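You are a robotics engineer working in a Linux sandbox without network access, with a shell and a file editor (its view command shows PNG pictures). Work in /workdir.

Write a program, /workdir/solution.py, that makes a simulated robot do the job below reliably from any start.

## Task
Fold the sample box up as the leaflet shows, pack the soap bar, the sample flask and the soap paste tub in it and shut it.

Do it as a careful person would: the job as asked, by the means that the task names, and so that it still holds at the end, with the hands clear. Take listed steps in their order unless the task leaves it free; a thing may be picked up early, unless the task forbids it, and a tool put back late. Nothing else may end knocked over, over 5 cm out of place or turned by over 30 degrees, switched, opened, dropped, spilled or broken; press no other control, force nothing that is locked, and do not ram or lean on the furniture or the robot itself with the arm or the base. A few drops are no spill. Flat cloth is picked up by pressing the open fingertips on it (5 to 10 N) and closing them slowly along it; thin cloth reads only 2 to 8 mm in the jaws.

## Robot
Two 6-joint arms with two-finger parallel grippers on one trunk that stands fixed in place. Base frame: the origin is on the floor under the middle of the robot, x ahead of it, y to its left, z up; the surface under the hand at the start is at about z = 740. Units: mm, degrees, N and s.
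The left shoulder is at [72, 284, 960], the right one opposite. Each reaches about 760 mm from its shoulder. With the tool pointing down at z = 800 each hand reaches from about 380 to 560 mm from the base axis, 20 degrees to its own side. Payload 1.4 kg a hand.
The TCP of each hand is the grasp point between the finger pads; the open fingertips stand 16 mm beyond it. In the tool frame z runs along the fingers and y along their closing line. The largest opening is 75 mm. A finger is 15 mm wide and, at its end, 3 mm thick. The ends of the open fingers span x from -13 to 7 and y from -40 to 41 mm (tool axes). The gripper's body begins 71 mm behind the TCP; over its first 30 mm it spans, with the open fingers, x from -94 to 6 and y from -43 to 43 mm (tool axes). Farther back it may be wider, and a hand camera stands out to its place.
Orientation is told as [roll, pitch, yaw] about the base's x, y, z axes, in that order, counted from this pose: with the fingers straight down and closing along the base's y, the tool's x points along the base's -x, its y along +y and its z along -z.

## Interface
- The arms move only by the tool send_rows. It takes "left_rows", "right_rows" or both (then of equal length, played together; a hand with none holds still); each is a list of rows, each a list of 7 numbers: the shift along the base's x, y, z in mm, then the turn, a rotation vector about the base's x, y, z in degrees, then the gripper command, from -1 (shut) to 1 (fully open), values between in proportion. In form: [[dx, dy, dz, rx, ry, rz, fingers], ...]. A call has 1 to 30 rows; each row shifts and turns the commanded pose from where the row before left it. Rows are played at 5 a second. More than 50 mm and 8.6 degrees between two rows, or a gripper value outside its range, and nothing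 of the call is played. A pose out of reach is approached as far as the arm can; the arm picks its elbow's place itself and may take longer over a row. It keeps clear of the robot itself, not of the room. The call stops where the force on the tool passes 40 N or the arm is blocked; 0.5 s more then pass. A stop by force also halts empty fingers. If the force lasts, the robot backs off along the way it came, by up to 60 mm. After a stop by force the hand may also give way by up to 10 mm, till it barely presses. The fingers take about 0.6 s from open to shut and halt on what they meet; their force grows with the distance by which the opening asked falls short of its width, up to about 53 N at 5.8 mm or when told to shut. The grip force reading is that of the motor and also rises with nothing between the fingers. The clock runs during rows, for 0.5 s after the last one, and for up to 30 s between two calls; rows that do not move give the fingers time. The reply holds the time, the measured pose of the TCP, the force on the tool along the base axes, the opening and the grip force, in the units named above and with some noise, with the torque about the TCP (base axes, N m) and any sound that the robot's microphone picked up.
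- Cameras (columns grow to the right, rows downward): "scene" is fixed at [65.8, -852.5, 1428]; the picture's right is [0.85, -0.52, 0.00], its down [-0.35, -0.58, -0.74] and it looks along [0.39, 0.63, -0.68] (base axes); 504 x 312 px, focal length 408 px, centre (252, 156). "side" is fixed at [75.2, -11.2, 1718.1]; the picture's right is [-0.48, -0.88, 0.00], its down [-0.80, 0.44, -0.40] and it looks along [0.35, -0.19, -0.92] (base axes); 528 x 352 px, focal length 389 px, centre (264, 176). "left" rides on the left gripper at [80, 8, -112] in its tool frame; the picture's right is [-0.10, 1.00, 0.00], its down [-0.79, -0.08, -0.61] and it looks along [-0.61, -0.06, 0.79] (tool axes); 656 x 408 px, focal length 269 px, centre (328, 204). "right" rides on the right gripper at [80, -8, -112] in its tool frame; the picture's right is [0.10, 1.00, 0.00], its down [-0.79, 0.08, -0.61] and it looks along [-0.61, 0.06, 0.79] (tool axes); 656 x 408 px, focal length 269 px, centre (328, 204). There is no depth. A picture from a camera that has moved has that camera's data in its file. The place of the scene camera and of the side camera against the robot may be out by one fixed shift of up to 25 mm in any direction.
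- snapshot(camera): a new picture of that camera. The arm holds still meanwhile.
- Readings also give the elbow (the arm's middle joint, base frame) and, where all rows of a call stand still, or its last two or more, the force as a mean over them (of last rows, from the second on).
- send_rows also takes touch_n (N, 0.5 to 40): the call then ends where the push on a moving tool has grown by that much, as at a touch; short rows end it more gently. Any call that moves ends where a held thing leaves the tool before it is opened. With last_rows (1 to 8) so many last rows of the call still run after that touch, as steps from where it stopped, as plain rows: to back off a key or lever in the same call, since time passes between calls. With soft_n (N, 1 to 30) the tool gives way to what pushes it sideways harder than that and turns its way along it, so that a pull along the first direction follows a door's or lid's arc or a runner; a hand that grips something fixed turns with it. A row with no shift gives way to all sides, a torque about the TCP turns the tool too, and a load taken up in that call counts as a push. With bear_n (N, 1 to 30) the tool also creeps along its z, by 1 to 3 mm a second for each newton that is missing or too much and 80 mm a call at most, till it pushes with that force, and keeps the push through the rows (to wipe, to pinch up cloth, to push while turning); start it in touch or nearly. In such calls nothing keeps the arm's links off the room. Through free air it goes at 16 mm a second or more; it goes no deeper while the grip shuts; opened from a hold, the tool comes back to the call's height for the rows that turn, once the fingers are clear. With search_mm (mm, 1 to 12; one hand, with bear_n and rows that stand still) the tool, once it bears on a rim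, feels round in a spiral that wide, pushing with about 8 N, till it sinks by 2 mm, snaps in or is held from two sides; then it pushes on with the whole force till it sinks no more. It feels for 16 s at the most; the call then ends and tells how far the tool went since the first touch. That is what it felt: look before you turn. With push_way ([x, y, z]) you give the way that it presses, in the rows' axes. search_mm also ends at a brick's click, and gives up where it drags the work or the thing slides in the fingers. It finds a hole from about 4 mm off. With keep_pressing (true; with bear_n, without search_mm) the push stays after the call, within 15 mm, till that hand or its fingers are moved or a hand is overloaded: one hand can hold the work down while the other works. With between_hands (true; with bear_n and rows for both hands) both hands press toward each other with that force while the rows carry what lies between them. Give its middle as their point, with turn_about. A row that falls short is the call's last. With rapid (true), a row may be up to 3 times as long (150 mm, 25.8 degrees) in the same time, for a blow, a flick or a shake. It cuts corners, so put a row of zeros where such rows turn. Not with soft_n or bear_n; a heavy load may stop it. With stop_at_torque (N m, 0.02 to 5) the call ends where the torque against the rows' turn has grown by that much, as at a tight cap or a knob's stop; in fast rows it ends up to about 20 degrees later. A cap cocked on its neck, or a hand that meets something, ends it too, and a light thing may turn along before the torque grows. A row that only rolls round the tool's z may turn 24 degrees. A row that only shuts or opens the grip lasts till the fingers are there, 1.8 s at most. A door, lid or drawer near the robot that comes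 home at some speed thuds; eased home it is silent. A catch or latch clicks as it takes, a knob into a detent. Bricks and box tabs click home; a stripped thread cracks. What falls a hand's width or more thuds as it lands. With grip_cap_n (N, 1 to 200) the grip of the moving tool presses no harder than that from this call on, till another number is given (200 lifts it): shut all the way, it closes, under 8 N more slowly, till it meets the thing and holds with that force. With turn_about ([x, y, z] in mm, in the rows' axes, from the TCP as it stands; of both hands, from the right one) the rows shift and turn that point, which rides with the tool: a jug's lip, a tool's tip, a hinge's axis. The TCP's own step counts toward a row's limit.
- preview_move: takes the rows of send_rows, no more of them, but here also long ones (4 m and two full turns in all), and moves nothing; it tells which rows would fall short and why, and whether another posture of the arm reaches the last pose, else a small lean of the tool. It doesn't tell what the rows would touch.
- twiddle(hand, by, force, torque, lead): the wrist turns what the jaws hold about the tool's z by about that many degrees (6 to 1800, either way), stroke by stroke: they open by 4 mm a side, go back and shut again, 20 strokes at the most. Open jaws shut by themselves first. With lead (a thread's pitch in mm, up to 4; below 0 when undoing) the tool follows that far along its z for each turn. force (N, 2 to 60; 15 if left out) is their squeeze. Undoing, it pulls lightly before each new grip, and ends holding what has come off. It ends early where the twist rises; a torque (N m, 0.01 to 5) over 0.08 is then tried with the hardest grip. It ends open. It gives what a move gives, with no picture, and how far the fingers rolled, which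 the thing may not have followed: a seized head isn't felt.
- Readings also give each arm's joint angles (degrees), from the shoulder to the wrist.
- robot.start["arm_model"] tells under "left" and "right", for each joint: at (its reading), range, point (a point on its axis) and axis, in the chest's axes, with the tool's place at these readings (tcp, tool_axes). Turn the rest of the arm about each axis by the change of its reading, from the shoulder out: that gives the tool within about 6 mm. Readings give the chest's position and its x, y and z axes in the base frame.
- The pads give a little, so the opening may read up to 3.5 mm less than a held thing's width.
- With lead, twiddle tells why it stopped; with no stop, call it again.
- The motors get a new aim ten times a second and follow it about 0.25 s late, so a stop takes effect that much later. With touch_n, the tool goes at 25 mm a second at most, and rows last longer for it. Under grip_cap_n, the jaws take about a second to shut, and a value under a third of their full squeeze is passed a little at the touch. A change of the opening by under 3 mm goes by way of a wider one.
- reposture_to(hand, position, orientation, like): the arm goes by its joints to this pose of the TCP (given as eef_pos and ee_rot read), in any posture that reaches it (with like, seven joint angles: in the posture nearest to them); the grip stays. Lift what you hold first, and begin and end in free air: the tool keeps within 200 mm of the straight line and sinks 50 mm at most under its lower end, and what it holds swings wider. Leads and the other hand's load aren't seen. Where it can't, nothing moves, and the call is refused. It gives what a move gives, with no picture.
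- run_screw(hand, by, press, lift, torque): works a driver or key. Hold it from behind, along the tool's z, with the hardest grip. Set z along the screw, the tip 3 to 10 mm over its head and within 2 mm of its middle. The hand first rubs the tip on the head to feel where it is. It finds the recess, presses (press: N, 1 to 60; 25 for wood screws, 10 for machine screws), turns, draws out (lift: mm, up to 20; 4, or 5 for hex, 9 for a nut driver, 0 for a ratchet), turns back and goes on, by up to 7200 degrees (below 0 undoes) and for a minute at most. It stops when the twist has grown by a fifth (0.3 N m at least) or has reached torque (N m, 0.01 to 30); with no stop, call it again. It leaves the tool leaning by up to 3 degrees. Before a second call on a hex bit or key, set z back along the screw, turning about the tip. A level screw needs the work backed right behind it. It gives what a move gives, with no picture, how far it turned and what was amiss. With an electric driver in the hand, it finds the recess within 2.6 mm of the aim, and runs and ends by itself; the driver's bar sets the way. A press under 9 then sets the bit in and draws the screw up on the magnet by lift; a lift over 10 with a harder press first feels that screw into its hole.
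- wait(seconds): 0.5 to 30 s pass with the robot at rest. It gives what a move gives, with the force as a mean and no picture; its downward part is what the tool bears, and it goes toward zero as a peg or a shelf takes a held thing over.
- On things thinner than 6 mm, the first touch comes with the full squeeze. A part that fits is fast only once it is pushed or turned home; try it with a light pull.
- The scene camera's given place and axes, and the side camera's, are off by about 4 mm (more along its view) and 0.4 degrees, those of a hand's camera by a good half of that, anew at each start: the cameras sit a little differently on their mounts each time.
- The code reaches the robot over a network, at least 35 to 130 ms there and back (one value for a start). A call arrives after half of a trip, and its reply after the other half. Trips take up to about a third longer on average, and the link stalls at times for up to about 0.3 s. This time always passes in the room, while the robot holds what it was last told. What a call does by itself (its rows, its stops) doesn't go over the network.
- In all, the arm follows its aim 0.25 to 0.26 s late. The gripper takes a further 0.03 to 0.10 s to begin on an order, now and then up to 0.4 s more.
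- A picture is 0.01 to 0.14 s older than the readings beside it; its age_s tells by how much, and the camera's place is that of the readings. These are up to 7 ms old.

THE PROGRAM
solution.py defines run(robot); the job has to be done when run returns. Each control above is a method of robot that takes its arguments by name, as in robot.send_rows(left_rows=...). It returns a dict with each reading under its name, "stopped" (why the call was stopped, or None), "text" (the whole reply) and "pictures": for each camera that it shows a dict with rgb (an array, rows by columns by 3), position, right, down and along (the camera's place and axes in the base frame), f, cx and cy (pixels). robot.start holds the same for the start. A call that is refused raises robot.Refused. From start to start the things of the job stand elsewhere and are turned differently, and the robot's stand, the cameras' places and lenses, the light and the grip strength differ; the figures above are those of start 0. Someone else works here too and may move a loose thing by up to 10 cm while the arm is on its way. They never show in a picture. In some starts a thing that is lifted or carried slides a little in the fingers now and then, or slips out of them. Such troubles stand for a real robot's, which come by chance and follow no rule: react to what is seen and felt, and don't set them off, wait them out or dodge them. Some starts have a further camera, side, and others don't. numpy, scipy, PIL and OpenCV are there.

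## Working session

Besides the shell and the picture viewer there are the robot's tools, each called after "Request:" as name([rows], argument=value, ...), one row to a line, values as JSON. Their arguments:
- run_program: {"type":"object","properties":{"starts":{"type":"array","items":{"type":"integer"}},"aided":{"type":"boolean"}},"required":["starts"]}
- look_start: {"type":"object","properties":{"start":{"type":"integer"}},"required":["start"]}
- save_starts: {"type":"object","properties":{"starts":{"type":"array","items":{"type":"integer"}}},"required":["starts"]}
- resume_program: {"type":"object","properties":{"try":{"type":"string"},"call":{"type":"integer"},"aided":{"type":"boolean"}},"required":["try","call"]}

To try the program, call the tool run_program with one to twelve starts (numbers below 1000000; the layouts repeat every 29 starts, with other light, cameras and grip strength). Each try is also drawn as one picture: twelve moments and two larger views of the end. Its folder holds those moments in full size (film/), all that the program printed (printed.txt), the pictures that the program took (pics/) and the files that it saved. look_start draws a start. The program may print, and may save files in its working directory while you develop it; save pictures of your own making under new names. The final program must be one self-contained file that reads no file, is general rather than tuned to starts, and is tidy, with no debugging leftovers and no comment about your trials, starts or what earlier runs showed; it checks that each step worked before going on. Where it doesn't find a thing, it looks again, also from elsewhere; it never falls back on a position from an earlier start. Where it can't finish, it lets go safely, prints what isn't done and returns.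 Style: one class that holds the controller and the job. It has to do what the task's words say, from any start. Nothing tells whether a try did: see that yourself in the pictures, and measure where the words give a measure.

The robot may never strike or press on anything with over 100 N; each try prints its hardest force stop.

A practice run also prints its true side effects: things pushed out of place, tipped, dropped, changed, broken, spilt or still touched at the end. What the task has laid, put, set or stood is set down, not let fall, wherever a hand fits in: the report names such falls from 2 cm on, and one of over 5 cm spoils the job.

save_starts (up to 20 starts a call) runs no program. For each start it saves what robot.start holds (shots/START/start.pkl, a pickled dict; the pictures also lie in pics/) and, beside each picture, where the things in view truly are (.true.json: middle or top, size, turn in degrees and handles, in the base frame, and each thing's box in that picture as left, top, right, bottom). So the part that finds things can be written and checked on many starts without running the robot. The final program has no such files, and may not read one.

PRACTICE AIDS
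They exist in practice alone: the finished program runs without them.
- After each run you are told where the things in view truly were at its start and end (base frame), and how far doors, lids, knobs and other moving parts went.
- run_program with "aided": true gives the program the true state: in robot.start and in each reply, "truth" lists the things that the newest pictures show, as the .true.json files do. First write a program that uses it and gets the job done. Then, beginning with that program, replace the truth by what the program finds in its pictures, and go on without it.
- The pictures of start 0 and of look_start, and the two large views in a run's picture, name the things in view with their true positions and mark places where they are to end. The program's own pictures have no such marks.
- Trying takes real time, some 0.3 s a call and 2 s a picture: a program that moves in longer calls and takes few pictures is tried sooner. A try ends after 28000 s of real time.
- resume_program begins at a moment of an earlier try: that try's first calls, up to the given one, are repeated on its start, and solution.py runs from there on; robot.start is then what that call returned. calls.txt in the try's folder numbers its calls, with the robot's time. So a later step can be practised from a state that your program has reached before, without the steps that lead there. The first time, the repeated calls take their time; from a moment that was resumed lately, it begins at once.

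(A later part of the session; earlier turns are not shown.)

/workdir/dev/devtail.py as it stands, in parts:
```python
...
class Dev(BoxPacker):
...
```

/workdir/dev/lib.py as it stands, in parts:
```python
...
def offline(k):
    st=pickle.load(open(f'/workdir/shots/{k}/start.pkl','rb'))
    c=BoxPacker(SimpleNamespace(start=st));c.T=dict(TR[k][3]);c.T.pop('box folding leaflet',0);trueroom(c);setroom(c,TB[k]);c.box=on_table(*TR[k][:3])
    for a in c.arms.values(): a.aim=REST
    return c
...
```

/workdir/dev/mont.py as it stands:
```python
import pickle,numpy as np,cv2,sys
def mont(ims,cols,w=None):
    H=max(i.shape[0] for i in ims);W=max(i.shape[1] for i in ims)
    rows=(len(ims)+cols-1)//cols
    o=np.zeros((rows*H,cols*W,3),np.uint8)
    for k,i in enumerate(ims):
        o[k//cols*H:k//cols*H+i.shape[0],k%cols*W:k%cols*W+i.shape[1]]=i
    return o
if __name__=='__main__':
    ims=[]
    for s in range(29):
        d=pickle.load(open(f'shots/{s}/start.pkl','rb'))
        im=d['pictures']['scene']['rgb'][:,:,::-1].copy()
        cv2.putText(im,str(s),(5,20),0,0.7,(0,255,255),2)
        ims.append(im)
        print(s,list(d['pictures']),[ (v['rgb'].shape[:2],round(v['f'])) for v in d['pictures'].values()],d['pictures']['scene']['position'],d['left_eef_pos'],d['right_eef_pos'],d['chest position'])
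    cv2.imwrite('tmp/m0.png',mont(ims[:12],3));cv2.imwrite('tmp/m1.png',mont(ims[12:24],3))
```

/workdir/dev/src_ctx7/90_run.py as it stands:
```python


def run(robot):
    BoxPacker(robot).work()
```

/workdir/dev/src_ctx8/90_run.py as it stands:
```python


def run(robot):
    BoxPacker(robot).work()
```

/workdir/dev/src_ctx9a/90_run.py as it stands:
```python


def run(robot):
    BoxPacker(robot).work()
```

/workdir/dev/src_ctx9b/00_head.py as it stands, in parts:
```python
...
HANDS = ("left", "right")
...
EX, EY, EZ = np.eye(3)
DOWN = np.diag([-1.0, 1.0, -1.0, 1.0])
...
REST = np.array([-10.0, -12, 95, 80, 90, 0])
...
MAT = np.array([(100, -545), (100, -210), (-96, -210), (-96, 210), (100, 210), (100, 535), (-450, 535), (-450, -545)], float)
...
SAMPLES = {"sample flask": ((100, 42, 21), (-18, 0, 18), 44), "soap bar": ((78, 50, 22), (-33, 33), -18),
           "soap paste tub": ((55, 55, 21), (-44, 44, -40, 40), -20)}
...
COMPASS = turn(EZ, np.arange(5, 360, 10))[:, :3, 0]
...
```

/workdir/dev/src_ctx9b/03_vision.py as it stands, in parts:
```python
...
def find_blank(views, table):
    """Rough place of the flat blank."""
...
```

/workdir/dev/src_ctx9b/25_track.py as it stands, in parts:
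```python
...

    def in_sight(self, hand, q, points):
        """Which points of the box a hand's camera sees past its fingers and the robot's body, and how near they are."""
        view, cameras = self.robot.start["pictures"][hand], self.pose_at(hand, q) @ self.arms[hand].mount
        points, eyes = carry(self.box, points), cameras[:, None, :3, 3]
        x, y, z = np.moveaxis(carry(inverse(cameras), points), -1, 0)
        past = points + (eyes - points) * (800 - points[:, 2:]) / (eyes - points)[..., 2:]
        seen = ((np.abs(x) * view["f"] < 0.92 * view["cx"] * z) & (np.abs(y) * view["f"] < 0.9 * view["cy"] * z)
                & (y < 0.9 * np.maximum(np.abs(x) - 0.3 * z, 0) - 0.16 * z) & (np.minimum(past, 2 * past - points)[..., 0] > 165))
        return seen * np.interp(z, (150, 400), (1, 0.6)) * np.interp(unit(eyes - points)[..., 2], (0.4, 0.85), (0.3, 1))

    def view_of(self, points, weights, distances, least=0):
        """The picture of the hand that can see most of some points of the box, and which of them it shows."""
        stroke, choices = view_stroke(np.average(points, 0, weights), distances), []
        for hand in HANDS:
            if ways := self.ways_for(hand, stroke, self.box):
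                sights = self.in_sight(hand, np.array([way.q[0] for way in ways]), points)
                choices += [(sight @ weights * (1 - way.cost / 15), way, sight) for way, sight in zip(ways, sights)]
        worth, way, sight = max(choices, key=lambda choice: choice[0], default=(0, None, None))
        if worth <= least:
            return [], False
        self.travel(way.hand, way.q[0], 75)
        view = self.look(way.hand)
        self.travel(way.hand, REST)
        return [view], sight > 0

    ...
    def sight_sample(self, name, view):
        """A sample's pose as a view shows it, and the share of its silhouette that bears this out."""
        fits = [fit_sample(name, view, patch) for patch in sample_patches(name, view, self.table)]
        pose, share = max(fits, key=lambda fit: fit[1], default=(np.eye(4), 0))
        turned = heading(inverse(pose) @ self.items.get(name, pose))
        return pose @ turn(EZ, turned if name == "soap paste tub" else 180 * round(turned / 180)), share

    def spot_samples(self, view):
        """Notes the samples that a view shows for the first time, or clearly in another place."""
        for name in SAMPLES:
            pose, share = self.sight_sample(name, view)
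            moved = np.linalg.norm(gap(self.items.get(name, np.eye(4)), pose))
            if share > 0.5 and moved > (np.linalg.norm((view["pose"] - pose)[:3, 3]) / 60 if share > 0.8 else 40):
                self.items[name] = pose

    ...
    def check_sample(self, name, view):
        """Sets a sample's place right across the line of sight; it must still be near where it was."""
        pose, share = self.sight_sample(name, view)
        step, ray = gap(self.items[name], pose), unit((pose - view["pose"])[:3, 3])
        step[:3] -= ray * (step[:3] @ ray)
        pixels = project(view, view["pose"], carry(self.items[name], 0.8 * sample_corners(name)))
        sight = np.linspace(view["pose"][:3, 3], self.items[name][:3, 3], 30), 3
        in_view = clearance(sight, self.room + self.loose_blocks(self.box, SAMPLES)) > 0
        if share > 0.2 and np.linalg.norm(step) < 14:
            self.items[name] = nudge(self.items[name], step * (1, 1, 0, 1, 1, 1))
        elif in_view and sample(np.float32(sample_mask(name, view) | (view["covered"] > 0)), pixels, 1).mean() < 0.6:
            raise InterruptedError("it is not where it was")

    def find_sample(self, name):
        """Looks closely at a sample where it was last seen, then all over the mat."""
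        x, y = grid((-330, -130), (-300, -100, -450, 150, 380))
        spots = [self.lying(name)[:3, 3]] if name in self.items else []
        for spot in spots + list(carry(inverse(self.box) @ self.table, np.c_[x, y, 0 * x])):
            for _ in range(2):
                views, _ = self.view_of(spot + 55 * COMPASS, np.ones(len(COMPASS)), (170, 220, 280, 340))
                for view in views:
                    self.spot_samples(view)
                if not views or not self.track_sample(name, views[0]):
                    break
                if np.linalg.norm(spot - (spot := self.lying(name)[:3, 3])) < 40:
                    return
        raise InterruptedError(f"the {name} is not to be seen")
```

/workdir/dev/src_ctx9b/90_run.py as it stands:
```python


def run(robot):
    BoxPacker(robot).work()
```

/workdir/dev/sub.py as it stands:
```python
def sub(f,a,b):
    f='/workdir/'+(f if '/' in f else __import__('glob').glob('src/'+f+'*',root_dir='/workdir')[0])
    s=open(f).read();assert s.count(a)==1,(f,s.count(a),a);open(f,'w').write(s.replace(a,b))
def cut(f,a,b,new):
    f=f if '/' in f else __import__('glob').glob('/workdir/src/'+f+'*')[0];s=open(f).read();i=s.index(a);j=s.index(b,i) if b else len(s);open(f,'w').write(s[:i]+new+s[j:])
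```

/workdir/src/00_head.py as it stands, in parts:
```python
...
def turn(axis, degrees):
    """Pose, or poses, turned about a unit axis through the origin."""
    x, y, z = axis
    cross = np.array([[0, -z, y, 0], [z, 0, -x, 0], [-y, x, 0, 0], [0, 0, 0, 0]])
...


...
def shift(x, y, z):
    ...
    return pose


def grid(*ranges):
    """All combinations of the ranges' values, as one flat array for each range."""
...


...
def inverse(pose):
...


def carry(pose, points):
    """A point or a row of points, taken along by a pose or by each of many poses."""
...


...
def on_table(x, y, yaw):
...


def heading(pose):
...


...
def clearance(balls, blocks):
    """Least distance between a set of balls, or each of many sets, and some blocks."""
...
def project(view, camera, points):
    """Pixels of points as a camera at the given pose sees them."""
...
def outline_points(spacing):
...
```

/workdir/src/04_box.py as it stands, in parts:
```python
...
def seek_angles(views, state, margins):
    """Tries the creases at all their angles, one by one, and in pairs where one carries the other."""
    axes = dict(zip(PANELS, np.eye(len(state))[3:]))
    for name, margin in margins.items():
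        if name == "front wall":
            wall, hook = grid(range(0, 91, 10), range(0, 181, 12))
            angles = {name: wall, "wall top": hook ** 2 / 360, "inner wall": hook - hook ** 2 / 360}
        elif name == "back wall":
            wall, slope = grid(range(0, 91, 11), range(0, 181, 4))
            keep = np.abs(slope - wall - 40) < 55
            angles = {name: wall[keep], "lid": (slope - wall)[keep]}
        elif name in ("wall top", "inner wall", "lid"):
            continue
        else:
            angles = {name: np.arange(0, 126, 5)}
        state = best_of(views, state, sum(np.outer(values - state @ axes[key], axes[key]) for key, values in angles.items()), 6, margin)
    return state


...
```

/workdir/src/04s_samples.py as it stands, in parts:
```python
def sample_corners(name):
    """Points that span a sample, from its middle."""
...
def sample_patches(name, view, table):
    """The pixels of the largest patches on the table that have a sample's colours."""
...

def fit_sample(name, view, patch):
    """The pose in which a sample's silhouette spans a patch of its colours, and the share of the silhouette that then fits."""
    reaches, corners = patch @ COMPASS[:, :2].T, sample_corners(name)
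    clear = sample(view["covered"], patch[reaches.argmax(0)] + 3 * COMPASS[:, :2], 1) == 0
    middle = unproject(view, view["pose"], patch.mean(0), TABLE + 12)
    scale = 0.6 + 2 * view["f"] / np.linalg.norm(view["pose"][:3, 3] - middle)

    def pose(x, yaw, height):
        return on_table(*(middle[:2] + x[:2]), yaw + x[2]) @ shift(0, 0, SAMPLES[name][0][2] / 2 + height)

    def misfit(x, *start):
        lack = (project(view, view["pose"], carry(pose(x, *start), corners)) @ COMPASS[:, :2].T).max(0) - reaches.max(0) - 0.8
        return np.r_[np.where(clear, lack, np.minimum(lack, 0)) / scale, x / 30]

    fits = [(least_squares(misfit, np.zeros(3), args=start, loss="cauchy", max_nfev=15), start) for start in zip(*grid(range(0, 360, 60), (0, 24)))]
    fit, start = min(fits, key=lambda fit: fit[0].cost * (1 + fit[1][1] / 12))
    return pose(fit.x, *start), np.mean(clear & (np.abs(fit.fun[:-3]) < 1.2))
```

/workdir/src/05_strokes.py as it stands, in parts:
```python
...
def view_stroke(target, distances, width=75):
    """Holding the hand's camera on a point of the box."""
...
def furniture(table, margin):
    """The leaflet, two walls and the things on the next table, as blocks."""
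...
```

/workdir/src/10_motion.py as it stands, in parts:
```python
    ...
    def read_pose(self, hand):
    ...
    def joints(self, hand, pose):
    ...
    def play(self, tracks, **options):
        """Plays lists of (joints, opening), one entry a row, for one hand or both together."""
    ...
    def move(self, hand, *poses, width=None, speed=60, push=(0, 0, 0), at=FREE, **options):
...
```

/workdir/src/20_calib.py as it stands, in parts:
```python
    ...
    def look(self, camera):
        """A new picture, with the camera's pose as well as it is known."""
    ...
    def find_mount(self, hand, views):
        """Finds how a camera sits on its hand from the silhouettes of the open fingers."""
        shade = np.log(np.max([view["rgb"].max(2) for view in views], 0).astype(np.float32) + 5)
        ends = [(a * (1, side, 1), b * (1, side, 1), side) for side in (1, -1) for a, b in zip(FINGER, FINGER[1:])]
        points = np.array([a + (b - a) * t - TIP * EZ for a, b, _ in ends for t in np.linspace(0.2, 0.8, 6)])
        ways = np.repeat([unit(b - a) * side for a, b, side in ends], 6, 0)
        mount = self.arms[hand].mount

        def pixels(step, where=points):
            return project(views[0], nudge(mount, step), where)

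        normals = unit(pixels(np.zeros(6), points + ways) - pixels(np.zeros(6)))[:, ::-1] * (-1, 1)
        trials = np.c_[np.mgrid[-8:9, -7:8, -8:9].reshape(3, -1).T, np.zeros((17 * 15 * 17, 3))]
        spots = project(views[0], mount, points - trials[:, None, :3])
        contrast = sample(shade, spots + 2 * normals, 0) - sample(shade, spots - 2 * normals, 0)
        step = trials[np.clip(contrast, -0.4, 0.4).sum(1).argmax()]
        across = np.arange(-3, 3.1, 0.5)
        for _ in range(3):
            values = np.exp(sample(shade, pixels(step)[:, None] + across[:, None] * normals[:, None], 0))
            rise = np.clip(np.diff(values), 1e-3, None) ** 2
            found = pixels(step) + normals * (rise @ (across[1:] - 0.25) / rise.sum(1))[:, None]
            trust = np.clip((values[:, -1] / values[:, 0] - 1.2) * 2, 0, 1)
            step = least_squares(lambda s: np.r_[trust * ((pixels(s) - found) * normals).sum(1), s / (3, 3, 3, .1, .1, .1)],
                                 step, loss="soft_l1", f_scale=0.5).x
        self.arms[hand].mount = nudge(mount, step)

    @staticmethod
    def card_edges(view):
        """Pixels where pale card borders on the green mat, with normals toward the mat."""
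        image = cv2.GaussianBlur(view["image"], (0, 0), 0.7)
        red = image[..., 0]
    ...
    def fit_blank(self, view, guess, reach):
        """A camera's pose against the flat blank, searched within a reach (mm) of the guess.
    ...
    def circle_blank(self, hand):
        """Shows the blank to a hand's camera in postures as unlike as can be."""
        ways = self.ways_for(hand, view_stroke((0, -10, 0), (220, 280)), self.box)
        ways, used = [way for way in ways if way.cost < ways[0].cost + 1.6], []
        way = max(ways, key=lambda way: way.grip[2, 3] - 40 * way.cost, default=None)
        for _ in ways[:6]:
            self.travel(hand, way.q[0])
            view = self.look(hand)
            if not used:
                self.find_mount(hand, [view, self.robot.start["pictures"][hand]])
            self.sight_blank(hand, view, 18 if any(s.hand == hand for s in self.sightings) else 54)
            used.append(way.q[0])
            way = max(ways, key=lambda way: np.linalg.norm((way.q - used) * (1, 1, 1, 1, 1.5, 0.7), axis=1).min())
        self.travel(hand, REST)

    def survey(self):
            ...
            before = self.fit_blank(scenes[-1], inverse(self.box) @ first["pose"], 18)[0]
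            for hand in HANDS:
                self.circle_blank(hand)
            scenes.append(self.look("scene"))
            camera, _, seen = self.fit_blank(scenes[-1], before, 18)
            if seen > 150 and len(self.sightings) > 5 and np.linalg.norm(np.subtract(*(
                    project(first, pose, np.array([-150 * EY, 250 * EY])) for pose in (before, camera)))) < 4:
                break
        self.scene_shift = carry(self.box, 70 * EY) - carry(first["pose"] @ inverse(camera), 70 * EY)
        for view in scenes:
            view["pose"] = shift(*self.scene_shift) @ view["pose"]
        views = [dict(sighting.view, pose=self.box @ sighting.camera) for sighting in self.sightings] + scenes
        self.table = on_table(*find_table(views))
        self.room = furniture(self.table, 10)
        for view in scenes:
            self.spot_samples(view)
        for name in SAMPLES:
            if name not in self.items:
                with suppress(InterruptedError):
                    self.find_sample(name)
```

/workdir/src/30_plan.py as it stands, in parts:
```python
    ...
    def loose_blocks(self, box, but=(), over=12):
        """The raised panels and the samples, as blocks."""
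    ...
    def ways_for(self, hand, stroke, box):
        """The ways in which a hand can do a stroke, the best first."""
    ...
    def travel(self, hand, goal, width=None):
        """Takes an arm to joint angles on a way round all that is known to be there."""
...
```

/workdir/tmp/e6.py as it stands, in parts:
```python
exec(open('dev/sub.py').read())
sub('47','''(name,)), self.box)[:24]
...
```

```bash
cd /workdir; cat > tmp/e.py <<'EOF'
exec(open('dev/sub.py').read())
sub('25','''    def in_sight(self, hand, q, points):
        """Which points of the box a hand's camera sees past its fingers and the robot's body, and how near they are."""''','''    def in_sight(self, hand, q, points, blocks=()):
        """How well a hand's camera sees points of the box, past its fingers, the robot's body and some blocks."""''')
sub('25','''        return seen * np.interp(z,''','''        rays = np.linspace(eyes[:, 0], points.mean(0), 40, axis=1)
        seen = seen * np.interp(clearance((rays, 0), blocks), (3, 20), (0.1, 1))[..., None]
        return seen * np.interp(z,''')
sub('25','def view_of(self, points, weights, distances, least=0):','def view_of(self, points, weights, distances, least=0, blocks=()):')
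sub('25','[way.q[0] for way in ways]), points)','[way.q[0] for way in ways]), points, blocks)')
sub('25','''                views, _ = self.view_of(spot + 55 * COMPASS, np.ones(len(COMPASS)), (170, 220, 280, 340))
''','''                blocks = furniture(self.table, 0) + self.loose_blocks(self.box, SAMPLES)
                views, _ = self.view_of(spot + 55 * COMPASS + 15 * EZ, np.ones(len(COMPASS)), (170, 220, 280, 340), 0, blocks)
''')
sub('25','''        """A sample's pose as a view shows it, and the share of its silhouette that bears this out."""
        fits = [fit_sample(name, view, patch) for patch in sample_patches(name, view, self.table)]
        pose, share = max(fits, key=lambda fit: fit[1], default=(np.eye(4), 0))
        turned = heading(inverse(pose) @ self.items.get(name, pose))
        return pose @ turn(EZ, turned if name == "soap paste tub" else 180 * round(turned / 180)), share
''','''        """A sample's pose as a view shows it, and the share of its silhouette that bears this out.

        Where only a part of it shows, and that within its known outline, the known pose stands.
        """
        patches = sample_patches(name, view, self.table)
        fits = [fit_sample(name, view, patch) for patch in patches]
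        fits += [(self.items[name], 0.5) for patch in patches if name in self.items and lies_within(name, view, patch, self.items[name])]
        pose, share = max(fits, key=lambda fit: fit[1], default=(np.eye(4), 0))
        turned = heading(inverse(pose) @ self.items.get(name, pose))
        if name != "soap paste tub":
            turned = 0 if name == "sample flask" and share > 0.8 else 180 * round(turned / 180)
        return pose @ turn(EZ, turned), share
''')
sub('04s','''def fit_sample(''','''def lies_within(name, view, patch, pose):
    """Whether a patch lies within the silhouette of a sample at a pose."""
    outline = project(view, view["pose"], carry(pose, 1.2 * sample_corners(name)))
    return np.all((patch @ COMPASS[:, :2].T).max(0) < (outline @ COMPASS[:, :2].T).max(0))


def fit_sample(''')
sub('25','''            raise InterruptedError("it is not where it was")
''','''            self.spot_samples(view)
            raise InterruptedError("it is not where it was")
''')
sub('20','''        ways, used = [way for way in ways if way.cost < ways[0].cost + 1.6], []
''','''        ways, rim = [way for way in ways if way.cost < ways[0].cost + 1.6], outline_points(10)[:, 0]
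        rim = rim[carry(inverse(self.table) @ self.box, rim)[:, 0] > MAT[:, 0].min()]
        sights = [self.in_sight(hand, way.q, rim).sum() for way in ways]
        ways, used = [way for way, sight in zip(ways, sights) if sight >= min(30, 0.6 * max(sights))], []
''')
cut('20','''        for _ in range(3):
            self.box, self.sightings''','''        self.scene_shift =''','''        for _ in range(3):
            place = find_blank(scenes[-1:], self.table)
            self.box, self.sightings = on_table(*place), []
            before, _, seen = self.fit_blank(scenes[-1], inverse(self.box) @ first["pose"], 18)
            for hand in HANDS:
                self.circle_blank(hand)
            scenes.append(self.look("scene"))
            camera, _, still_seen = self.fit_blank(scenes[-1], before, 18)
            drift = np.subtract(*(project(first, pose, np.array([-150 * EY, 250 * EY])) for pose in (before, camera)))
            still = still_seen > 150 if seen > 250 else np.abs(find_blank(scenes[-1:], self.table) - place).max() < 15
            if still and len(self.sightings) > 5 and np.linalg.norm(drift) < 4:
                break
''')
EOF
python3 tmp/e.py; cat > tmp/t.py <<'EOF'
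exec(open('dev/lib.py').read())
for k in (2,12,23,0,6,19):
    c=offline(k)
    for hand in HANDS:
        ways = c.ways_for(hand, view_stroke((0, -10, 0), (220, 280)), c.box)
        ways, rim = [way for way in ways if way.cost < ways[0].cost + 1.6], outline_points(10)[:, 0]
        rim = rim[carry(inverse(c.table) @ c.box, rim)[:, 0] > MAT[:, 0].min()]
        s = np.array([c.in_sight(hand, way.q, rim).sum() for way in ways]);print(k,hand,len(s),np.percentile(s,(0,25,50,75,100)),(s>=min(30,0.6*s.max())).sum())
EOF
python3 tmp/t.py;  W=170 dev/st 091_start41 15 18 | grep -v ' w7[45]\.\|sure' | grep -v "^[0-9]*  [LR]\[.* 3[01][0-9]\]" | tail -n 118
```

```text
2 left 122 [ 1.7 10.7 14.2 16.1 22.4] 71
2 right 14 [ 2.2  5.5  9.4 12.4 13.7] 8
12 left 187 [ 7.3 14.4 18.2 21.  30.7] 89
12 right 16 [ 7.7 11.6 16.1 19.9 23.6] 9
23 left 165 [ 7.1 15.7 18.6 22.  29.5] 95
23 right 15 [ 9.5 16.3 18.9 20.7 24.2] 12
0 left 59 [ 5.1 11.6 14.  21.  32.6] 17
0 right 220 [ 7.6 13.1 17.3 22.6 38.5] 52
6 left 138 [ 5.1 11.7 15.2 19.9 42.2] 14
6 right 118 [ 5.1 10.2 13.3 17.6 37.5] 14
19 left 211 [ 5.1 18.4 22.5 26.5 42.9] 65
19 right 60 [11.  21.6 23.3 25.4 34.8] 46
569  L[0 -163 -1] e[-2.9 6.4 -1.4] F[0 -3 26] w50.9 g5 wt=1
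570  L[0 -163 -1] e[-3.1 6.1 -1.3] F[0 -1 26] w50.7 g14
571  L[0 -156 15] e[-3.2 10.4 -4.3] F[-1 7 26] w42.3 g14 box(292 255 742 y70 t0) iw=60
573  L[0 -156 15] e[-2.5 7.3 -1.4] F[-2 7 24] w47.7 g0 box(293 255 742 y70 t0) iw=33 wt=-1
574  L[0 -164 6] e[-2.2 0.8 -2.2] F[0 5 5] w48.5 g0 iw=27
575  L[0 -164 45] e[-1.7 -3. -0.2] F[2 0 -2] w59.6 g0 fw=0 wt=-0
!! vision obs 10s [-0.2 0.1 -0.3] fw=11(0) iw=0(27)
MARK 15 call 584
== STEP 16 roll the front wall over
=to [-355. -120. 60.]
585  L[-96 -45 60] e[-2.6 1.4 -4.6] F[1 -1 2] w29.9 g0
 vis chk [-4.1 1.1 -0.2]
587  L[-96 -45 30] e[-1.4 0.1 -0.8] F[0 0 2] w29.9 g0
588  L[-96 -45 30] e[-0. -0.5 -1.6] F[0 1 5] w2.5 g30 Ls=81 box(292 253 741 y69 t0)
589  L[31 -159 32] e[-5.6 -1.3 1.5] F[-1 5 0] w2.3 g30 box(347 232 744 y149 t1)
590  L[31 -159 32] e[-2.5 -0.4 -0.5] F[0 0 1] w2.3 g30 box(346 233 743 y150 t1)
591  L[31 -159 32] e[-3.6 -0.6 -0.4] F[-1 0 2] w30.6 g0 box(346 233 742 y150 t0) bw=-0
592  L[31 -159 65] e[-3.4 -1.6 0.1] F[0 0 -1] w30.6 g0
!! vision obs 8s [-3.2 0.9 -0.2] fw=11(0) iw=1(27)
 way left cost 3.66 base [0. -81.5 1.4] z [0. 0. -1.] x [1. 0. 0.]
 way right cost 3.21 base [0. 35. 2.8] z [0.3 -0.6 -0.8] x [-0.9 -0.1 -0.3]
603  R[5 33 31] e[5.2 1.4 -3.2] F[0 -1 2] w0.0 g35
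 vis chk [-2.4 0.8 -0.4]
605  R[5 33 12] e[5.1 -0.1 2.8] F[0 -1 2] w0.0 g35
606  R[5 33 12] e[2.1 0. 0.3] F[0 1 2] w0.0 g35
607  R[5 33 6] e[1. 4. -1.] F[0 1 6] w0.0 g35 box(346 233 741 y150 t0) bw=0
608  R[5 33 6] e[1.1 4.2 -1.8] F[1 4 10] w0.0 g35
611  R[8 36 7] e[0. 0. 0.] F[0 0 2] w0.0 g35
612  R[8 36 7] e[-0.3 1.2 -1.1] F[0 0 4] w0.0 g35
615  R[7 36 7] e[0. 0. 0.] F[0 1 1] w0.0 g35
!! failed the arm could not press there
617  R[-3 54 32] e[-1.1 -1. 1.3] F[0 -5 -2] w0.0 g35
!! vision obs 6s [0.8 0.3 0.1] fw=11(0) iw=1(27)
MARK 16 call 625
== STEP 17 roll the front wall over
 way left cost 5.15 base [0. -81.5 1.4] z [0. 0. -1.] x [1. 0. 0.]
 way right cost 3.52 base [45. 35. 2.8] z [-0. -0.3 -0.9] x [-1. 0. 0.]
627  R[45 32 29] e[3.3 1.3 -3.4] F[0 0 2] w0.0 g35
 vis chk [-0.5 0.5 -0.3]
629  R[45 32 10] e[3.5 1.3 0.5] F[-1 4 2] w0.0 g35 Rs=80
630  R[45 32 10] e[1.3 -1.8 1.2] F[1 0 1] w0.0 g35
631  R[45 32 4] e[0.5 1.1 -0.5] F[0 3 5] w0.0 g35 Rs=74
632  R[45 32 4] e[1.1 2.2 -2.1] F[1 0 10] w0.0 g35 Rs=73
633  R[45 32 4] e[0.5 4.5 -4.6] F[3 -2 19] w0.0 g35
634  L[45 -192 33] e[0.9 -0.9 -0.6] F[3 4 1] w0.0 g39
 vis chk [4.7 -2.5 0.5]
636  L[45 -192 8] e[-0.7 -0.9 1.9] F[0 0 1] w0.0 g39
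637  L[45 -192 8] e[-1. -1.2 0.3] F[0 0 2] w0.0 g39
638  L[45 -168 8] e[-0.3 -7.7 -0.5] F[-2 -7 0] w0.0 g39 iw=30
640  L[45 -87 64] e[1.9 7.8 2.1] F[-2 -6 0] w50.2 g0 fw=77 iw=55 wt=9
641  L[45 -78 59] e[1.3 11.6 -1.4] F[-2 -4 2] w43.8 g2 Rfe=94 fw=87 iw=62 wt=10
642  L[45 -73 51] e[1.1 10.4 5.9] F[-3 -4 10] w34.5 g2 Lfe=117 Ls=80 Rfe=105 Rs=74 fw=94 wt=9
643  L[45 -74 41] e[1.3 13. 15.8] F[-1 -3 18] w27.7 g3 Lfe=121 Ls=78 Rfe=109 Rs=75 fw=95 iw=65 wt=11
644  L[45 -78 24] e[3.1 20.7 30.7] F[-1 2 30] w0.0 g8 Lfe=113 Ls=77 Rfe=111 iw=68
645  L[45 -78 24] e[2.7 20.4 30.4] F[-1 2 31] w0.0 g8 Rs=76 iw=69
646  L[45 -78 24] e[2.5 20. 30.1] F[-1 3 30] w0.0 g7 Rfe=112 iw=71
!! failed the inner wall did not come down
648  L[45 -78 24] e[2.2 18.8 30.2] F[-2 2 22] w0.0 g6 Ls=78 Rs=78 fw=94 iw=75
649  R[40 35 4] e[-0.7 1.1 -1.7] F[0 0 4] w0.0 g35 Lfe=112 iw=76
650  L[45 -78 40] e[3. 9.3 16.8] F[1 3 6] w0.0 g6 Lfe=94 Rfe=94 fw=83 iw=84
652  R[40 47 38] e[-2.2 0.3 -1.8] F[1 -8 -2] w0.0 g34
 vis obs 10s [-2.8 1. 0.4]
MARK 17 call 661
== STEP 18 roll the front wall over
 sample soap paste tub 1.00 [-1.1 1.5 0.5]
 way left cost 0.17 base [106. -174.4 0.] z [-0. -0.2 -1.] x [0.2 1. -0.2]
 chks soap paste tub 1.00 [-1.1 1.5 0.5] [-1.3 3.2 0.5] [-1.2 2.6 0.5]
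673  L[-114 -206 5] e[1.3 0.5 -3.2] F[2 2 2] w53.0 g39 tub(552 344 750 y-154 t0)
674  L[-114 -206 25] e[2. 1.2 -2.2] F[0 1 -3] w53.0 g38 tub(552 344 771 y-154 t0)
675  L[106 -176 25] e[2.5 2.2 -1.] F[-3 -3 -2] w53.0 g38 tub(343 429 771 y146 t1)
676  L[106 -176 25] e[-0.2 -1. -0.2] F[-1 -2 -3] w53.0 g38 tub(347 431 772 y145 t0)
677  L[106 -176 15] e[0.8 0.3 0.7] F[-1 1 2] w53.0 g38 tub(345 430 763 y145 t0)
678  L[106 -176 5] e[3.3 3.7 -1.5] F[0 1 6] w53.0 g39 tub(341 428 751 y145 t1)
679  L[106 -176 5] e[3. 3.6 -1.3] F[1 1 4] w53.0 g39
680  L[106 -176 5] e[3. 3.3 -1.4] F[0 1 2] w64.1 g0 tub(341 428 750 y145 t0)
681  L[106 -176 60] e[-1. -2.2 1.4] F[0 0 -2] w64.1 g0
=to [-335. -210. 80.]
684  L[-97 -45 61] e[-4. 0.7 2.7] F[4 1 1] w30.1 g0
 vis chk [-0.8 0.7 0.6]
686  L[-97 -45 31] e[0. 1.9 2.] F[-1 0 1] w30.1 g0
687  L[-97 -45 31] e[-0.4 1.8 1.3] F[1 0 4] w2.4 g30 Ls=80 box(347 231 742 y149 t0)
688  L[-135 -147 32] e[-3. -4. 2.2] F[6 2 0] w2.4 g30 Ls=81 box(442 263 743 y170 t1)
689  L[-135 -147 32] e[2.4 -1.4 2.8] F[5 1 1] w2.4 g30 Ls=79 box(436 262 743 y171 t1)
690  L[-135 -147 32] e[-4. -1.3 -0.1] F[0 0 0] w2.4 g30 Ls=81 box(441 260 742 y170 t0) bw=-1
691  L[-135 -147 32] e[0.6 0.8 -0.2] F[-8 -2 -2] w2.4 g30 Ls=80 box(435 260 742 y170 t0) bw=-0
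692  L[-135 -147 32] e[5. 2.7 0.5] F[-5 -3 -1] w30.5 g0
693  L[-135 -147 66] e[-1.4 0.4 0.6] F[-1 -2 -1] w30.5 g0
 vis obs 5s [-0.7 -0.2 0.2]
 way left cost 7.93 base [0. -81.5 1.4] z [-0.2 -0. -1.] x [1. 0. -0.2]
 way right cost 3.13 base [0. 35. 2.8] z [-0. -0.6 -0.8] x [-0.5 0.7 -0.6]
704  R[0 30 32] e[8.7 -0.8 -6.4] F[3 6 0] w0.0 g34
 vis chk [-2.7 2.3 -0.7]
706  R[0 30 13] e[6.2 -5.1 4.8] F[-1 -1 3] w0.0 g35
707  R[0 30 13] e[-1. 1.3 -1.9] F[-3 -6 -1] w0.0 g35
708  R[0 30 7] e[0.8 4. -2.7] F[4 6 7] w0.0 g35 box(435 260 741 y170 t0) bw=0
709  R[0 30 7] e[0.6 4.8 -3.4] F[2 4 9] w0.0 g35
712  R[2 33 5] e[0. 0. 0.] F[1 0 2] w0.0 g35 box(436 261 741 y170 t0)
713  R[2 33 5] e[0.1 1.5 -1.6] F[-3 -4 7] w0.0 g34
714  R[2 33 5] e[0.6 2.4 -3.3] F[-1 -1 9] w0.0 g34
715  L[45 -149 70] e[1.8 -2.1 -0.5] F[3 5 1] w34.4 g0
 vis chk [2. 0.6 0.3]
717  L[45 -149 45] e[-0.7 -1.1 1.1] F[-1 0 2] w34.4 g0
718  L[45 -99 45] e[2.7 -0.7 4.9] F[-2 -7 0] w34.3 g0 fw=82
720  L[45 -75 52] e[1.4 3.3 3.] F[-4 -6 0] w34.7 g0 Lfe=97 Rfe=96 fw=92 iw=59 wt=5
721  L[45 -77 58] e[2.4 9. -6.3] F[-4 -3 2] w42.7 g1 Lfe=90 Rfe=90 fw=89 iw=74 wt=7
722  L[45 -72 50] e[2.6 4.8 -2.7] F[-4 -5 5] w34.7 g2 Lfe=93 Rfe=92 Rs=79 box(435 261 741 y170 t0) fw=91 iw=87 wt=8
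723  L[45 -74 41] e[3. 5.3 2.5] F[-2 -3 11] w29.4 g10 Lfe=91 Ls=81 Rfe=91 Rs=81 iw=104
724  L[45 -78 24] e[3.2 5.5 15.4] F[1 0 22] w24.5 g26 Lfe=90 Ls=83 Rfe=90 Rs=83 fw=90 iw=112 wt=12
725  L[45 -78 24] e[3.2 4.3 15.2] F[3 -1 21] w21.7 g27 iw=116
726  L[45 -78 24] e[3.2 3.4 15.] F[1 -2 22] w19.4 g41 Ls=84 Rs=84 iw=119 wt=13
!! failed the inner wall did not come down
728  L[45 -78 24] e[2.5 0.2 15.9] F[3 0 13] w11.2 g51 Ls=87 Rs=87 box(436 260 741 y170 t0) fw=91 iw=128 wt=25
729  L[45 -78 24] e[-1.9 3.2 11.2] F[1 0 5] w24.9 g1 Ls=86 Rs=86 box(436 261 741 y170 t0) fw=89 iw=121 wt=16
730  R[-2 36 5] e[-0.3 0.9 -1.1] F[0 -1 3] w0.0 g34 iw=122
731  L[48 -78 40] e[-2.3 3.5 -1.9] F[-2 1 -3] w25.1 g3 box(435 261 742 y170 t0) iw=120 wt=15
733  R[-1 58 32] e[-2.7 -2.2 1.4] F[-4 -7 -1] w0.0 g35 bw=0
 vis obs 6s [-0.1 0.8 -0.2]
MARK 18 call 741
```

```bash
cd /workdir; cat > tmp/e.py <<'EOF'
exec(open('dev/sub.py').read())
sub('04_','wall, hook = grid(range(0, 91, 10), range(0, 181, 12))','wall, hook = grid((0, *range(27, 91, 9)), range(0, 181, 12))')
sub('20','if sight >= min(30, 0.6 * max(sights))], []','if sight >= min(14, np.median(sights))], []')
EOF
python3 tmp/e.py; cat dev/build.py; cat > dev/b1.py <<'EOF'
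def run(robot):
    c=Dev(robot,None);h='right';c.room=[]
    globals()['LONGEST_LEAD']=400
    for hand in HANDS: c.travel(hand,REST,0)
    P=shift(600,-250,741)@turn(EY,-35)@DOWN
    def lead(): return np.linalg.norm((c.arms[h].sent-c.read_pose(h))[:3,3])
    def start():
        c.travel(h,c.joints(h,shift(0,0,25)@P),0);c.move(h,P,push=-3*EZ,speed=15);c.move(h,push=-7*EZ)
    def rows(fs): return c.play({h:[(c.arms[h].aim,0,np.r_[0,0,-f,0,0,0]) for f in fs]})
    for step in (0.5,1.0,2.0):
        start();o=[]
        for f in np.arange(7+step,26,step):
            l=lead();p=c.read_pose(h)[:3,3];F=c.reading[h+'_ft_force'][2]
            if not rows([f]): break
            o.append(np.linalg.norm(c.read_pose(h)[:3,3]-p))
        print('step',step,'f',f,'lead',round(l),'F',F,np.array(o[-4:]));c.move(h)
    for n,still in ((3,0),(3,3),(12,0),(28,0)):
      for top in (18,24):
        start();ok=rows([*np.linspace(7,top,n+1)[1:],*[top]*still]);print('ramp',n,still,top,ok,round(lead()),c.reading[h+'_ft_force'][2]);c.move(h)
    c.travel(h,REST)
EOF
python3 dev/build.py b1
```

```text
import sys,glob,base64,zlib,pickle
src=''.join(open(f).read() for f in sorted(glob.glob('/workdir/src/[0-8]*.py')))
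if len(sys.argv)>1:
    src+=open('/workdir/dev/devtail.py').read()
    st=None;src+='\nBUILT=%d\n'%__import__('time').time()
    if len(sys.argv)>2:
        d=pickle.load(open(f'/workdir/runs/{sys.argv[2]}/state_{sys.argv[3]}.pkl','rb'));d['reading'].pop('pictures',None)
        print('resume call',d['calls']);st=base64.b64encode(zlib.compress(pickle.dumps(d)))
    src+='\nimport base64,zlib\nSTATE=%s\n'%('zlib.decompress(base64.b64decode(%r))'%st if st else None)
    src+=open(f'/workdir/dev/{sys.argv[1]}.py').read()
else: src+=open('/workdir/src/90_run.py').read()
open('/workdir/solution.py','w').write(src)
compile(src,'solution.py','exec')
```

Request:
run_program(starts=[48], aided=true)

```text
start 48: the program ran to its end; ended at 156 s after 119 calls; force stops 0; side effects: none; picture: runs/092_start48/film.png
truly, at the start (base frame, mm): sample box middle [384.0, 181.0, 741.0], turned 38.0 degrees; soap bar middle [526.0, -97.0, 751.0], turned -21.0 degrees; sample box inside top [383.0, 182.0, 743.0], turned 38.0 degrees; sample flask middle [717.0, 26.0, 750.0], turned -179.0 degrees; soap paste tub middle [593.0, -3.0, 750.0], turned 114.0 degrees; sample box left front ear middle [359.0, 25.0, 741.0], turned to -0.0 degrees (shut 90.0, open 0.0); sample box back wall middle [319.0, 265.0, 741.0], turned to -0.0 degrees (shut 90.0, open 0.0); sample box left side middle [293.0, 109.0, 741.0], turned to 0.0 degrees (shut 90.0, open 0.0); sample box left back ear middle [228.0, 193.0, 741.0], turned to 0.0 degrees (shut 90.0, open 0.0); sample box front wall middle [450.0, 97.0, 741.0], turned to -0.0 degrees (shut 90.0, open 0.0); sample box right side middle [476.0, 252.0, 741.0], turned to 0.0 degrees (shut 90.0, open 0.0); sample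 box right back ear middle [411.0, 335.0, 741.0], turned to 0.0 degrees (shut 90.0, open 0.0); sample box wall top middle [467.0, 75.0, 741.0], turned to -0.0 degrees (shut 90.0, open 0.0); sample box lid middle [257.0, 344.0, 741.0], turned to 0.0 degrees (shut 90.0, open 0.0); sample box inner wall middle [484.0, 53.0, 741.0], turned to 0.0 degrees (shut 90.0, open 0.0); sample box left lid wing middle [171.0, 281.0, 741.0], turned to 0.0 degrees (shut 90.0, open 0.0)
truly, at the end (base frame, mm): sample box middle [384.0, 181.0, 741.0], turned 38.0 degrees; soap bar middle [526.0, -97.0, 751.0], turned -21.0 degrees; sample box inside top [383.0, 182.0, 743.0], turned 38.0 degrees; sample flask middle [717.0, 26.0, 750.0], turned -179.0 degrees; soap paste tub middle [593.0, -3.0, 750.0], turned 114.0 degrees; sample box lid middle [257.0, 344.0, 741.0], turned to 0.0 degrees (shut 90.0, open 0.0); sample box back wall middle [319.0, 265.0, 741.0], turned to -0.0 degrees (shut 90.0, open 0.0); sample box right lid wing middle [338.0, 412.0, 741.0], turned to 0.0 degrees (shut 90.0, open 0.0); sample box lid flap middle [197.0, 420.0, 741.0], turned to 0.0 degrees (shut 90.0, open 0.0); sample box left lid wing middle [171.0, 281.0, 741.0], turned to 0.0 degrees (shut 90.0, open 0.0); sample box right back ear middle [411.0, 335.0, 741.0], turned to 0.0 degrees (shut 90.0, open 0.0); sample box left back ear middle [228.0, 193.0, 741.0], turned to 0.0 degrees (shut 90.0, open 0.0); sample box right side middle [476.0, 252.0, 741.0], turned to 0.0 degrees (shut 90.0, open 0.0); sample box left side middle [293.0, 109.0, 741.0], turned to 0.0 degrees (shut 90.0, open 0.0); box folding leaflet middle [637.0, 340.0, 873.0], turned -44.0 degrees; sample box front wall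 middle [450.0, 97.0, 741.0], turned to -0.0 degrees (shut 90.0, open 0.0)
truly, parts that move: sample box left front ear turns from 90 (shut) to 0 (open) degrees: -0 at the start, -0 to -0 on the way, -0 at the end; sample box back wall turns from 90 (shut) to 0 (open) degrees: -0 at the start, -0 to -0 on the way, -0 at the end; sample box left side turns from 90 (shut) to 0 (open) degrees: 0 at the start, 0 to 0 on the way, 0 at the end; sample box left back ear turns from 90 (shut) to 0 (open) degrees: 0 at the start, 0 to 0 on the way, 0 at the end; sample box front wall turns from 90 (shut) to 0 (open) degrees: -0 at the start, -0 to -0 on the way, -0 at the end; sample box right side turns from 90 (shut) to 0 (open) degrees: 0 at the start, 0 to 0 on the way, 0 at the end; sample box right back ear turns from 90 (shut) to 0 (open) degrees: 0 at the start, 0 to 0 on the way, 0 at the end; sample box wall top turns from 90 (shut) to 0 (open) degrees: -0 at the start, -0 to -0 on the way, -0 at the end
step 0.5 f 25.5 lead 20 F 1.2 [2.4 4.5 3.4 5.4]
step 1.0 f 21.0 lead 132 F 22.1 [0.5 0.8 0.6 1.1]
step 2.0 f 25.0 lead 29 F -3.1 [  1.3   3.4 124.6  40.3]
ramp 3 0 18 True 122 21.2
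ramp 3 0 24 False 1 2.9
ramp 3 3 18 True 18 1.9
ramp 3 3 24 True 16 0.8
ramp 12 0 18 True 20 1.8
ramp 12 0 24 True 20 2.0
ramp 28 0 18 True 120 19.7
ramp 28 0 24 True 20 1.3
```

```bash
cd /workdir; sed -i 's/shift(600,-250,741)@turn(EY,-35)/shift(635,-190,741)@turn(EZ,11)@turn(EY,-35)/; s/for step in (0.5,1.0,2.0)/for step in (0.3,0.6,1.0,2.0,4.0)/; s/for top in (18,24)/for top in (18,21,24)/' dev/b1.py; python3 dev/build.py b1
```

```text
(no output)
```

Request:
run_program(starts=[48], aided=true)

```text
start 48: the program ran to its end; ended at 244 s after 200 calls; force stops 0; side effects: none; picture: runs/093_start48/film.png
truly, at the start (base frame, mm): sample box middle [384.0, 181.0, 741.0], turned 38.0 degrees; soap bar middle [526.0, -97.0, 751.0], turned -21.0 degrees; sample box inside top [383.0, 182.0, 743.0], turned 38.0 degrees; sample flask middle [717.0, 26.0, 750.0], turned -179.0 degrees; soap paste tub middle [593.0, -3.0, 750.0], turned 114.0 degrees; sample box left front ear middle [359.0, 25.0, 741.0], turned to -0.0 degrees (shut 90.0, open 0.0); sample box back wall middle [319.0, 265.0, 741.0], turned to -0.0 degrees (shut 90.0, open 0.0); sample box left side middle [293.0, 109.0, 741.0], turned to 0.0 degrees (shut 90.0, open 0.0); sample box left back ear middle [228.0, 193.0, 741.0], turned to 0.0 degrees (shut 90.0, open 0.0); sample box front wall middle [450.0, 97.0, 741.0], turned to -0.0 degrees (shut 90.0, open 0.0); sample box right side middle [476.0, 252.0, 741.0], turned to 0.0 degrees (shut 90.0, open 0.0); sample box right back ear middle [411.0, 335.0, 741.0], turned to 0.0 degrees (shut 90.0, open 0.0); sample box wall top middle [467.0, 75.0, 741.0], turned to -0.0 degrees (shut 90.0, open 0.0);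 sample box lid middle [257.0, 344.0, 741.0], turned to 0.0 degrees (shut 90.0, open 0.0); sample box inner wall middle [484.0, 53.0, 741.0], turned to 0.0 degrees (shut 90.0, open 0.0); sample box left lid wing middle [171.0, 281.0, 741.0], turned to 0.0 degrees (shut 90.0, open 0.0)
truly, at the end (base frame, mm): sample box middle [384.0, 181.0, 741.0], turned 38.0 degrees; soap bar middle [526.0, -97.0, 751.0], turned -21.0 degrees; sample box inside top [383.0, 182.0, 743.0], turned 38.0 degrees; sample flask middle [717.0, 26.0, 750.0], turned -179.0 degrees; soap paste tub middle [593.0, -3.0, 750.0], turned 114.0 degrees; sample box lid middle [257.0, 344.0, 741.0], turned to 0.0 degrees (shut 90.0, open 0.0); sample box back wall middle [319.0, 265.0, 741.0], turned to -0.0 degrees (shut 90.0, open 0.0); sample box right lid wing middle [338.0, 412.0, 741.0], turned to 0.0 degrees (shut 90.0, open 0.0); sample box lid flap middle [197.0, 420.0, 741.0], turned to 0.0 degrees (shut 90.0, open 0.0); sample box left lid wing middle [171.0, 281.0, 741.0], turned to 0.0 degrees (shut 90.0, open 0.0); sample box right back ear middle [411.0, 335.0, 741.0], turned to 0.0 degrees (shut 90.0, open 0.0); sample box left back ear middle [228.0, 193.0, 741.0], turned to 0.0 degrees (shut 90.0, open 0.0); sample box right side middle [476.0, 252.0, 741.0], turned to 0.0 degrees (shut 90.0, open 0.0); sample box left side middle [293.0, 109.0, 741.0], turned to 0.0 degrees (shut 90.0, open 0.0); box folding leaflet middle [637.0, 340.0, 873.0], turned -44.0 degrees; sample box front wall middle [450.0, 97.0, 741.0], turned to -0.0 degrees (shut 90.0, open 0.0)
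truly, parts that move: sample box left front ear turns from 90 (shut) to 0 (open) degrees: -0 at the start, -0 to -0 on the way, -0 at the end; sample box back wall turns from 90 (shut) to 0 (open) degrees: -0 at the start, -0 to -0 on the way, -0 at the end; sample box left side turns from 90 (shut) to 0 (open) degrees: 0 at the start, 0 to 0 on the way, 0 at the end; sample box left back ear turns from 90 (shut) to 0 (open) degrees: 0 at the start, 0 to 0 on the way, 0 at the end; sample box front wall turns from 90 (shut) to 0 (open) degrees: -0 at the start, -0 to -0 on the way, -0 at the end; sample box right side turns from 90 (shut) to 0 (open) degrees: 0 at the start, 0 to 0 on the way, 0 at the end; sample box right back ear turns from 90 (shut) to 0 (open) degrees: 0 at the start, 0 to 0 on the way, 0 at the end; sample box wall top turns from 90 (shut) to 0 (open) degrees: -0 at the start, -0 to -0 on the way, -0 at the end
step 0.3 f 20.199999999999992 lead 152 F 25.0 [0.2 0.4 0.1 0.4]
step 0.6 f 20.79999999999999 lead 153 F 26.1 [0.3 0.5 0.2 1.2]
step 1.0 f 21.0 lead 152 F 26.2 [0.9 0.5 0.6 0.9]
step 2.0 f 21.0 lead 146 F 24.1 [0.7 0.7 1.2 1.4]
step 4.0 f 19.0 lead 118 F 18.4 [1.4 1.2]
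ramp 3 0 18 True 139 22.9
ramp 3 0 21 False 0 1.4
ramp 3 0 24 False 1 1.7
ramp 3 3 18 True 139 22.8
ramp 3 3 21 False 1 1.3
ramp 3 3 24 False 1 1.8
ramp 12 0 18 True 139 23.1
ramp 12 0 21 False 1 1.6
ramp 12 0 24 False 1 1.5
ramp 28 0 18 True 139 23.3
ramp 28 0 21 False 0 1.6
ramp 28 0 24 False 1 2.8
```

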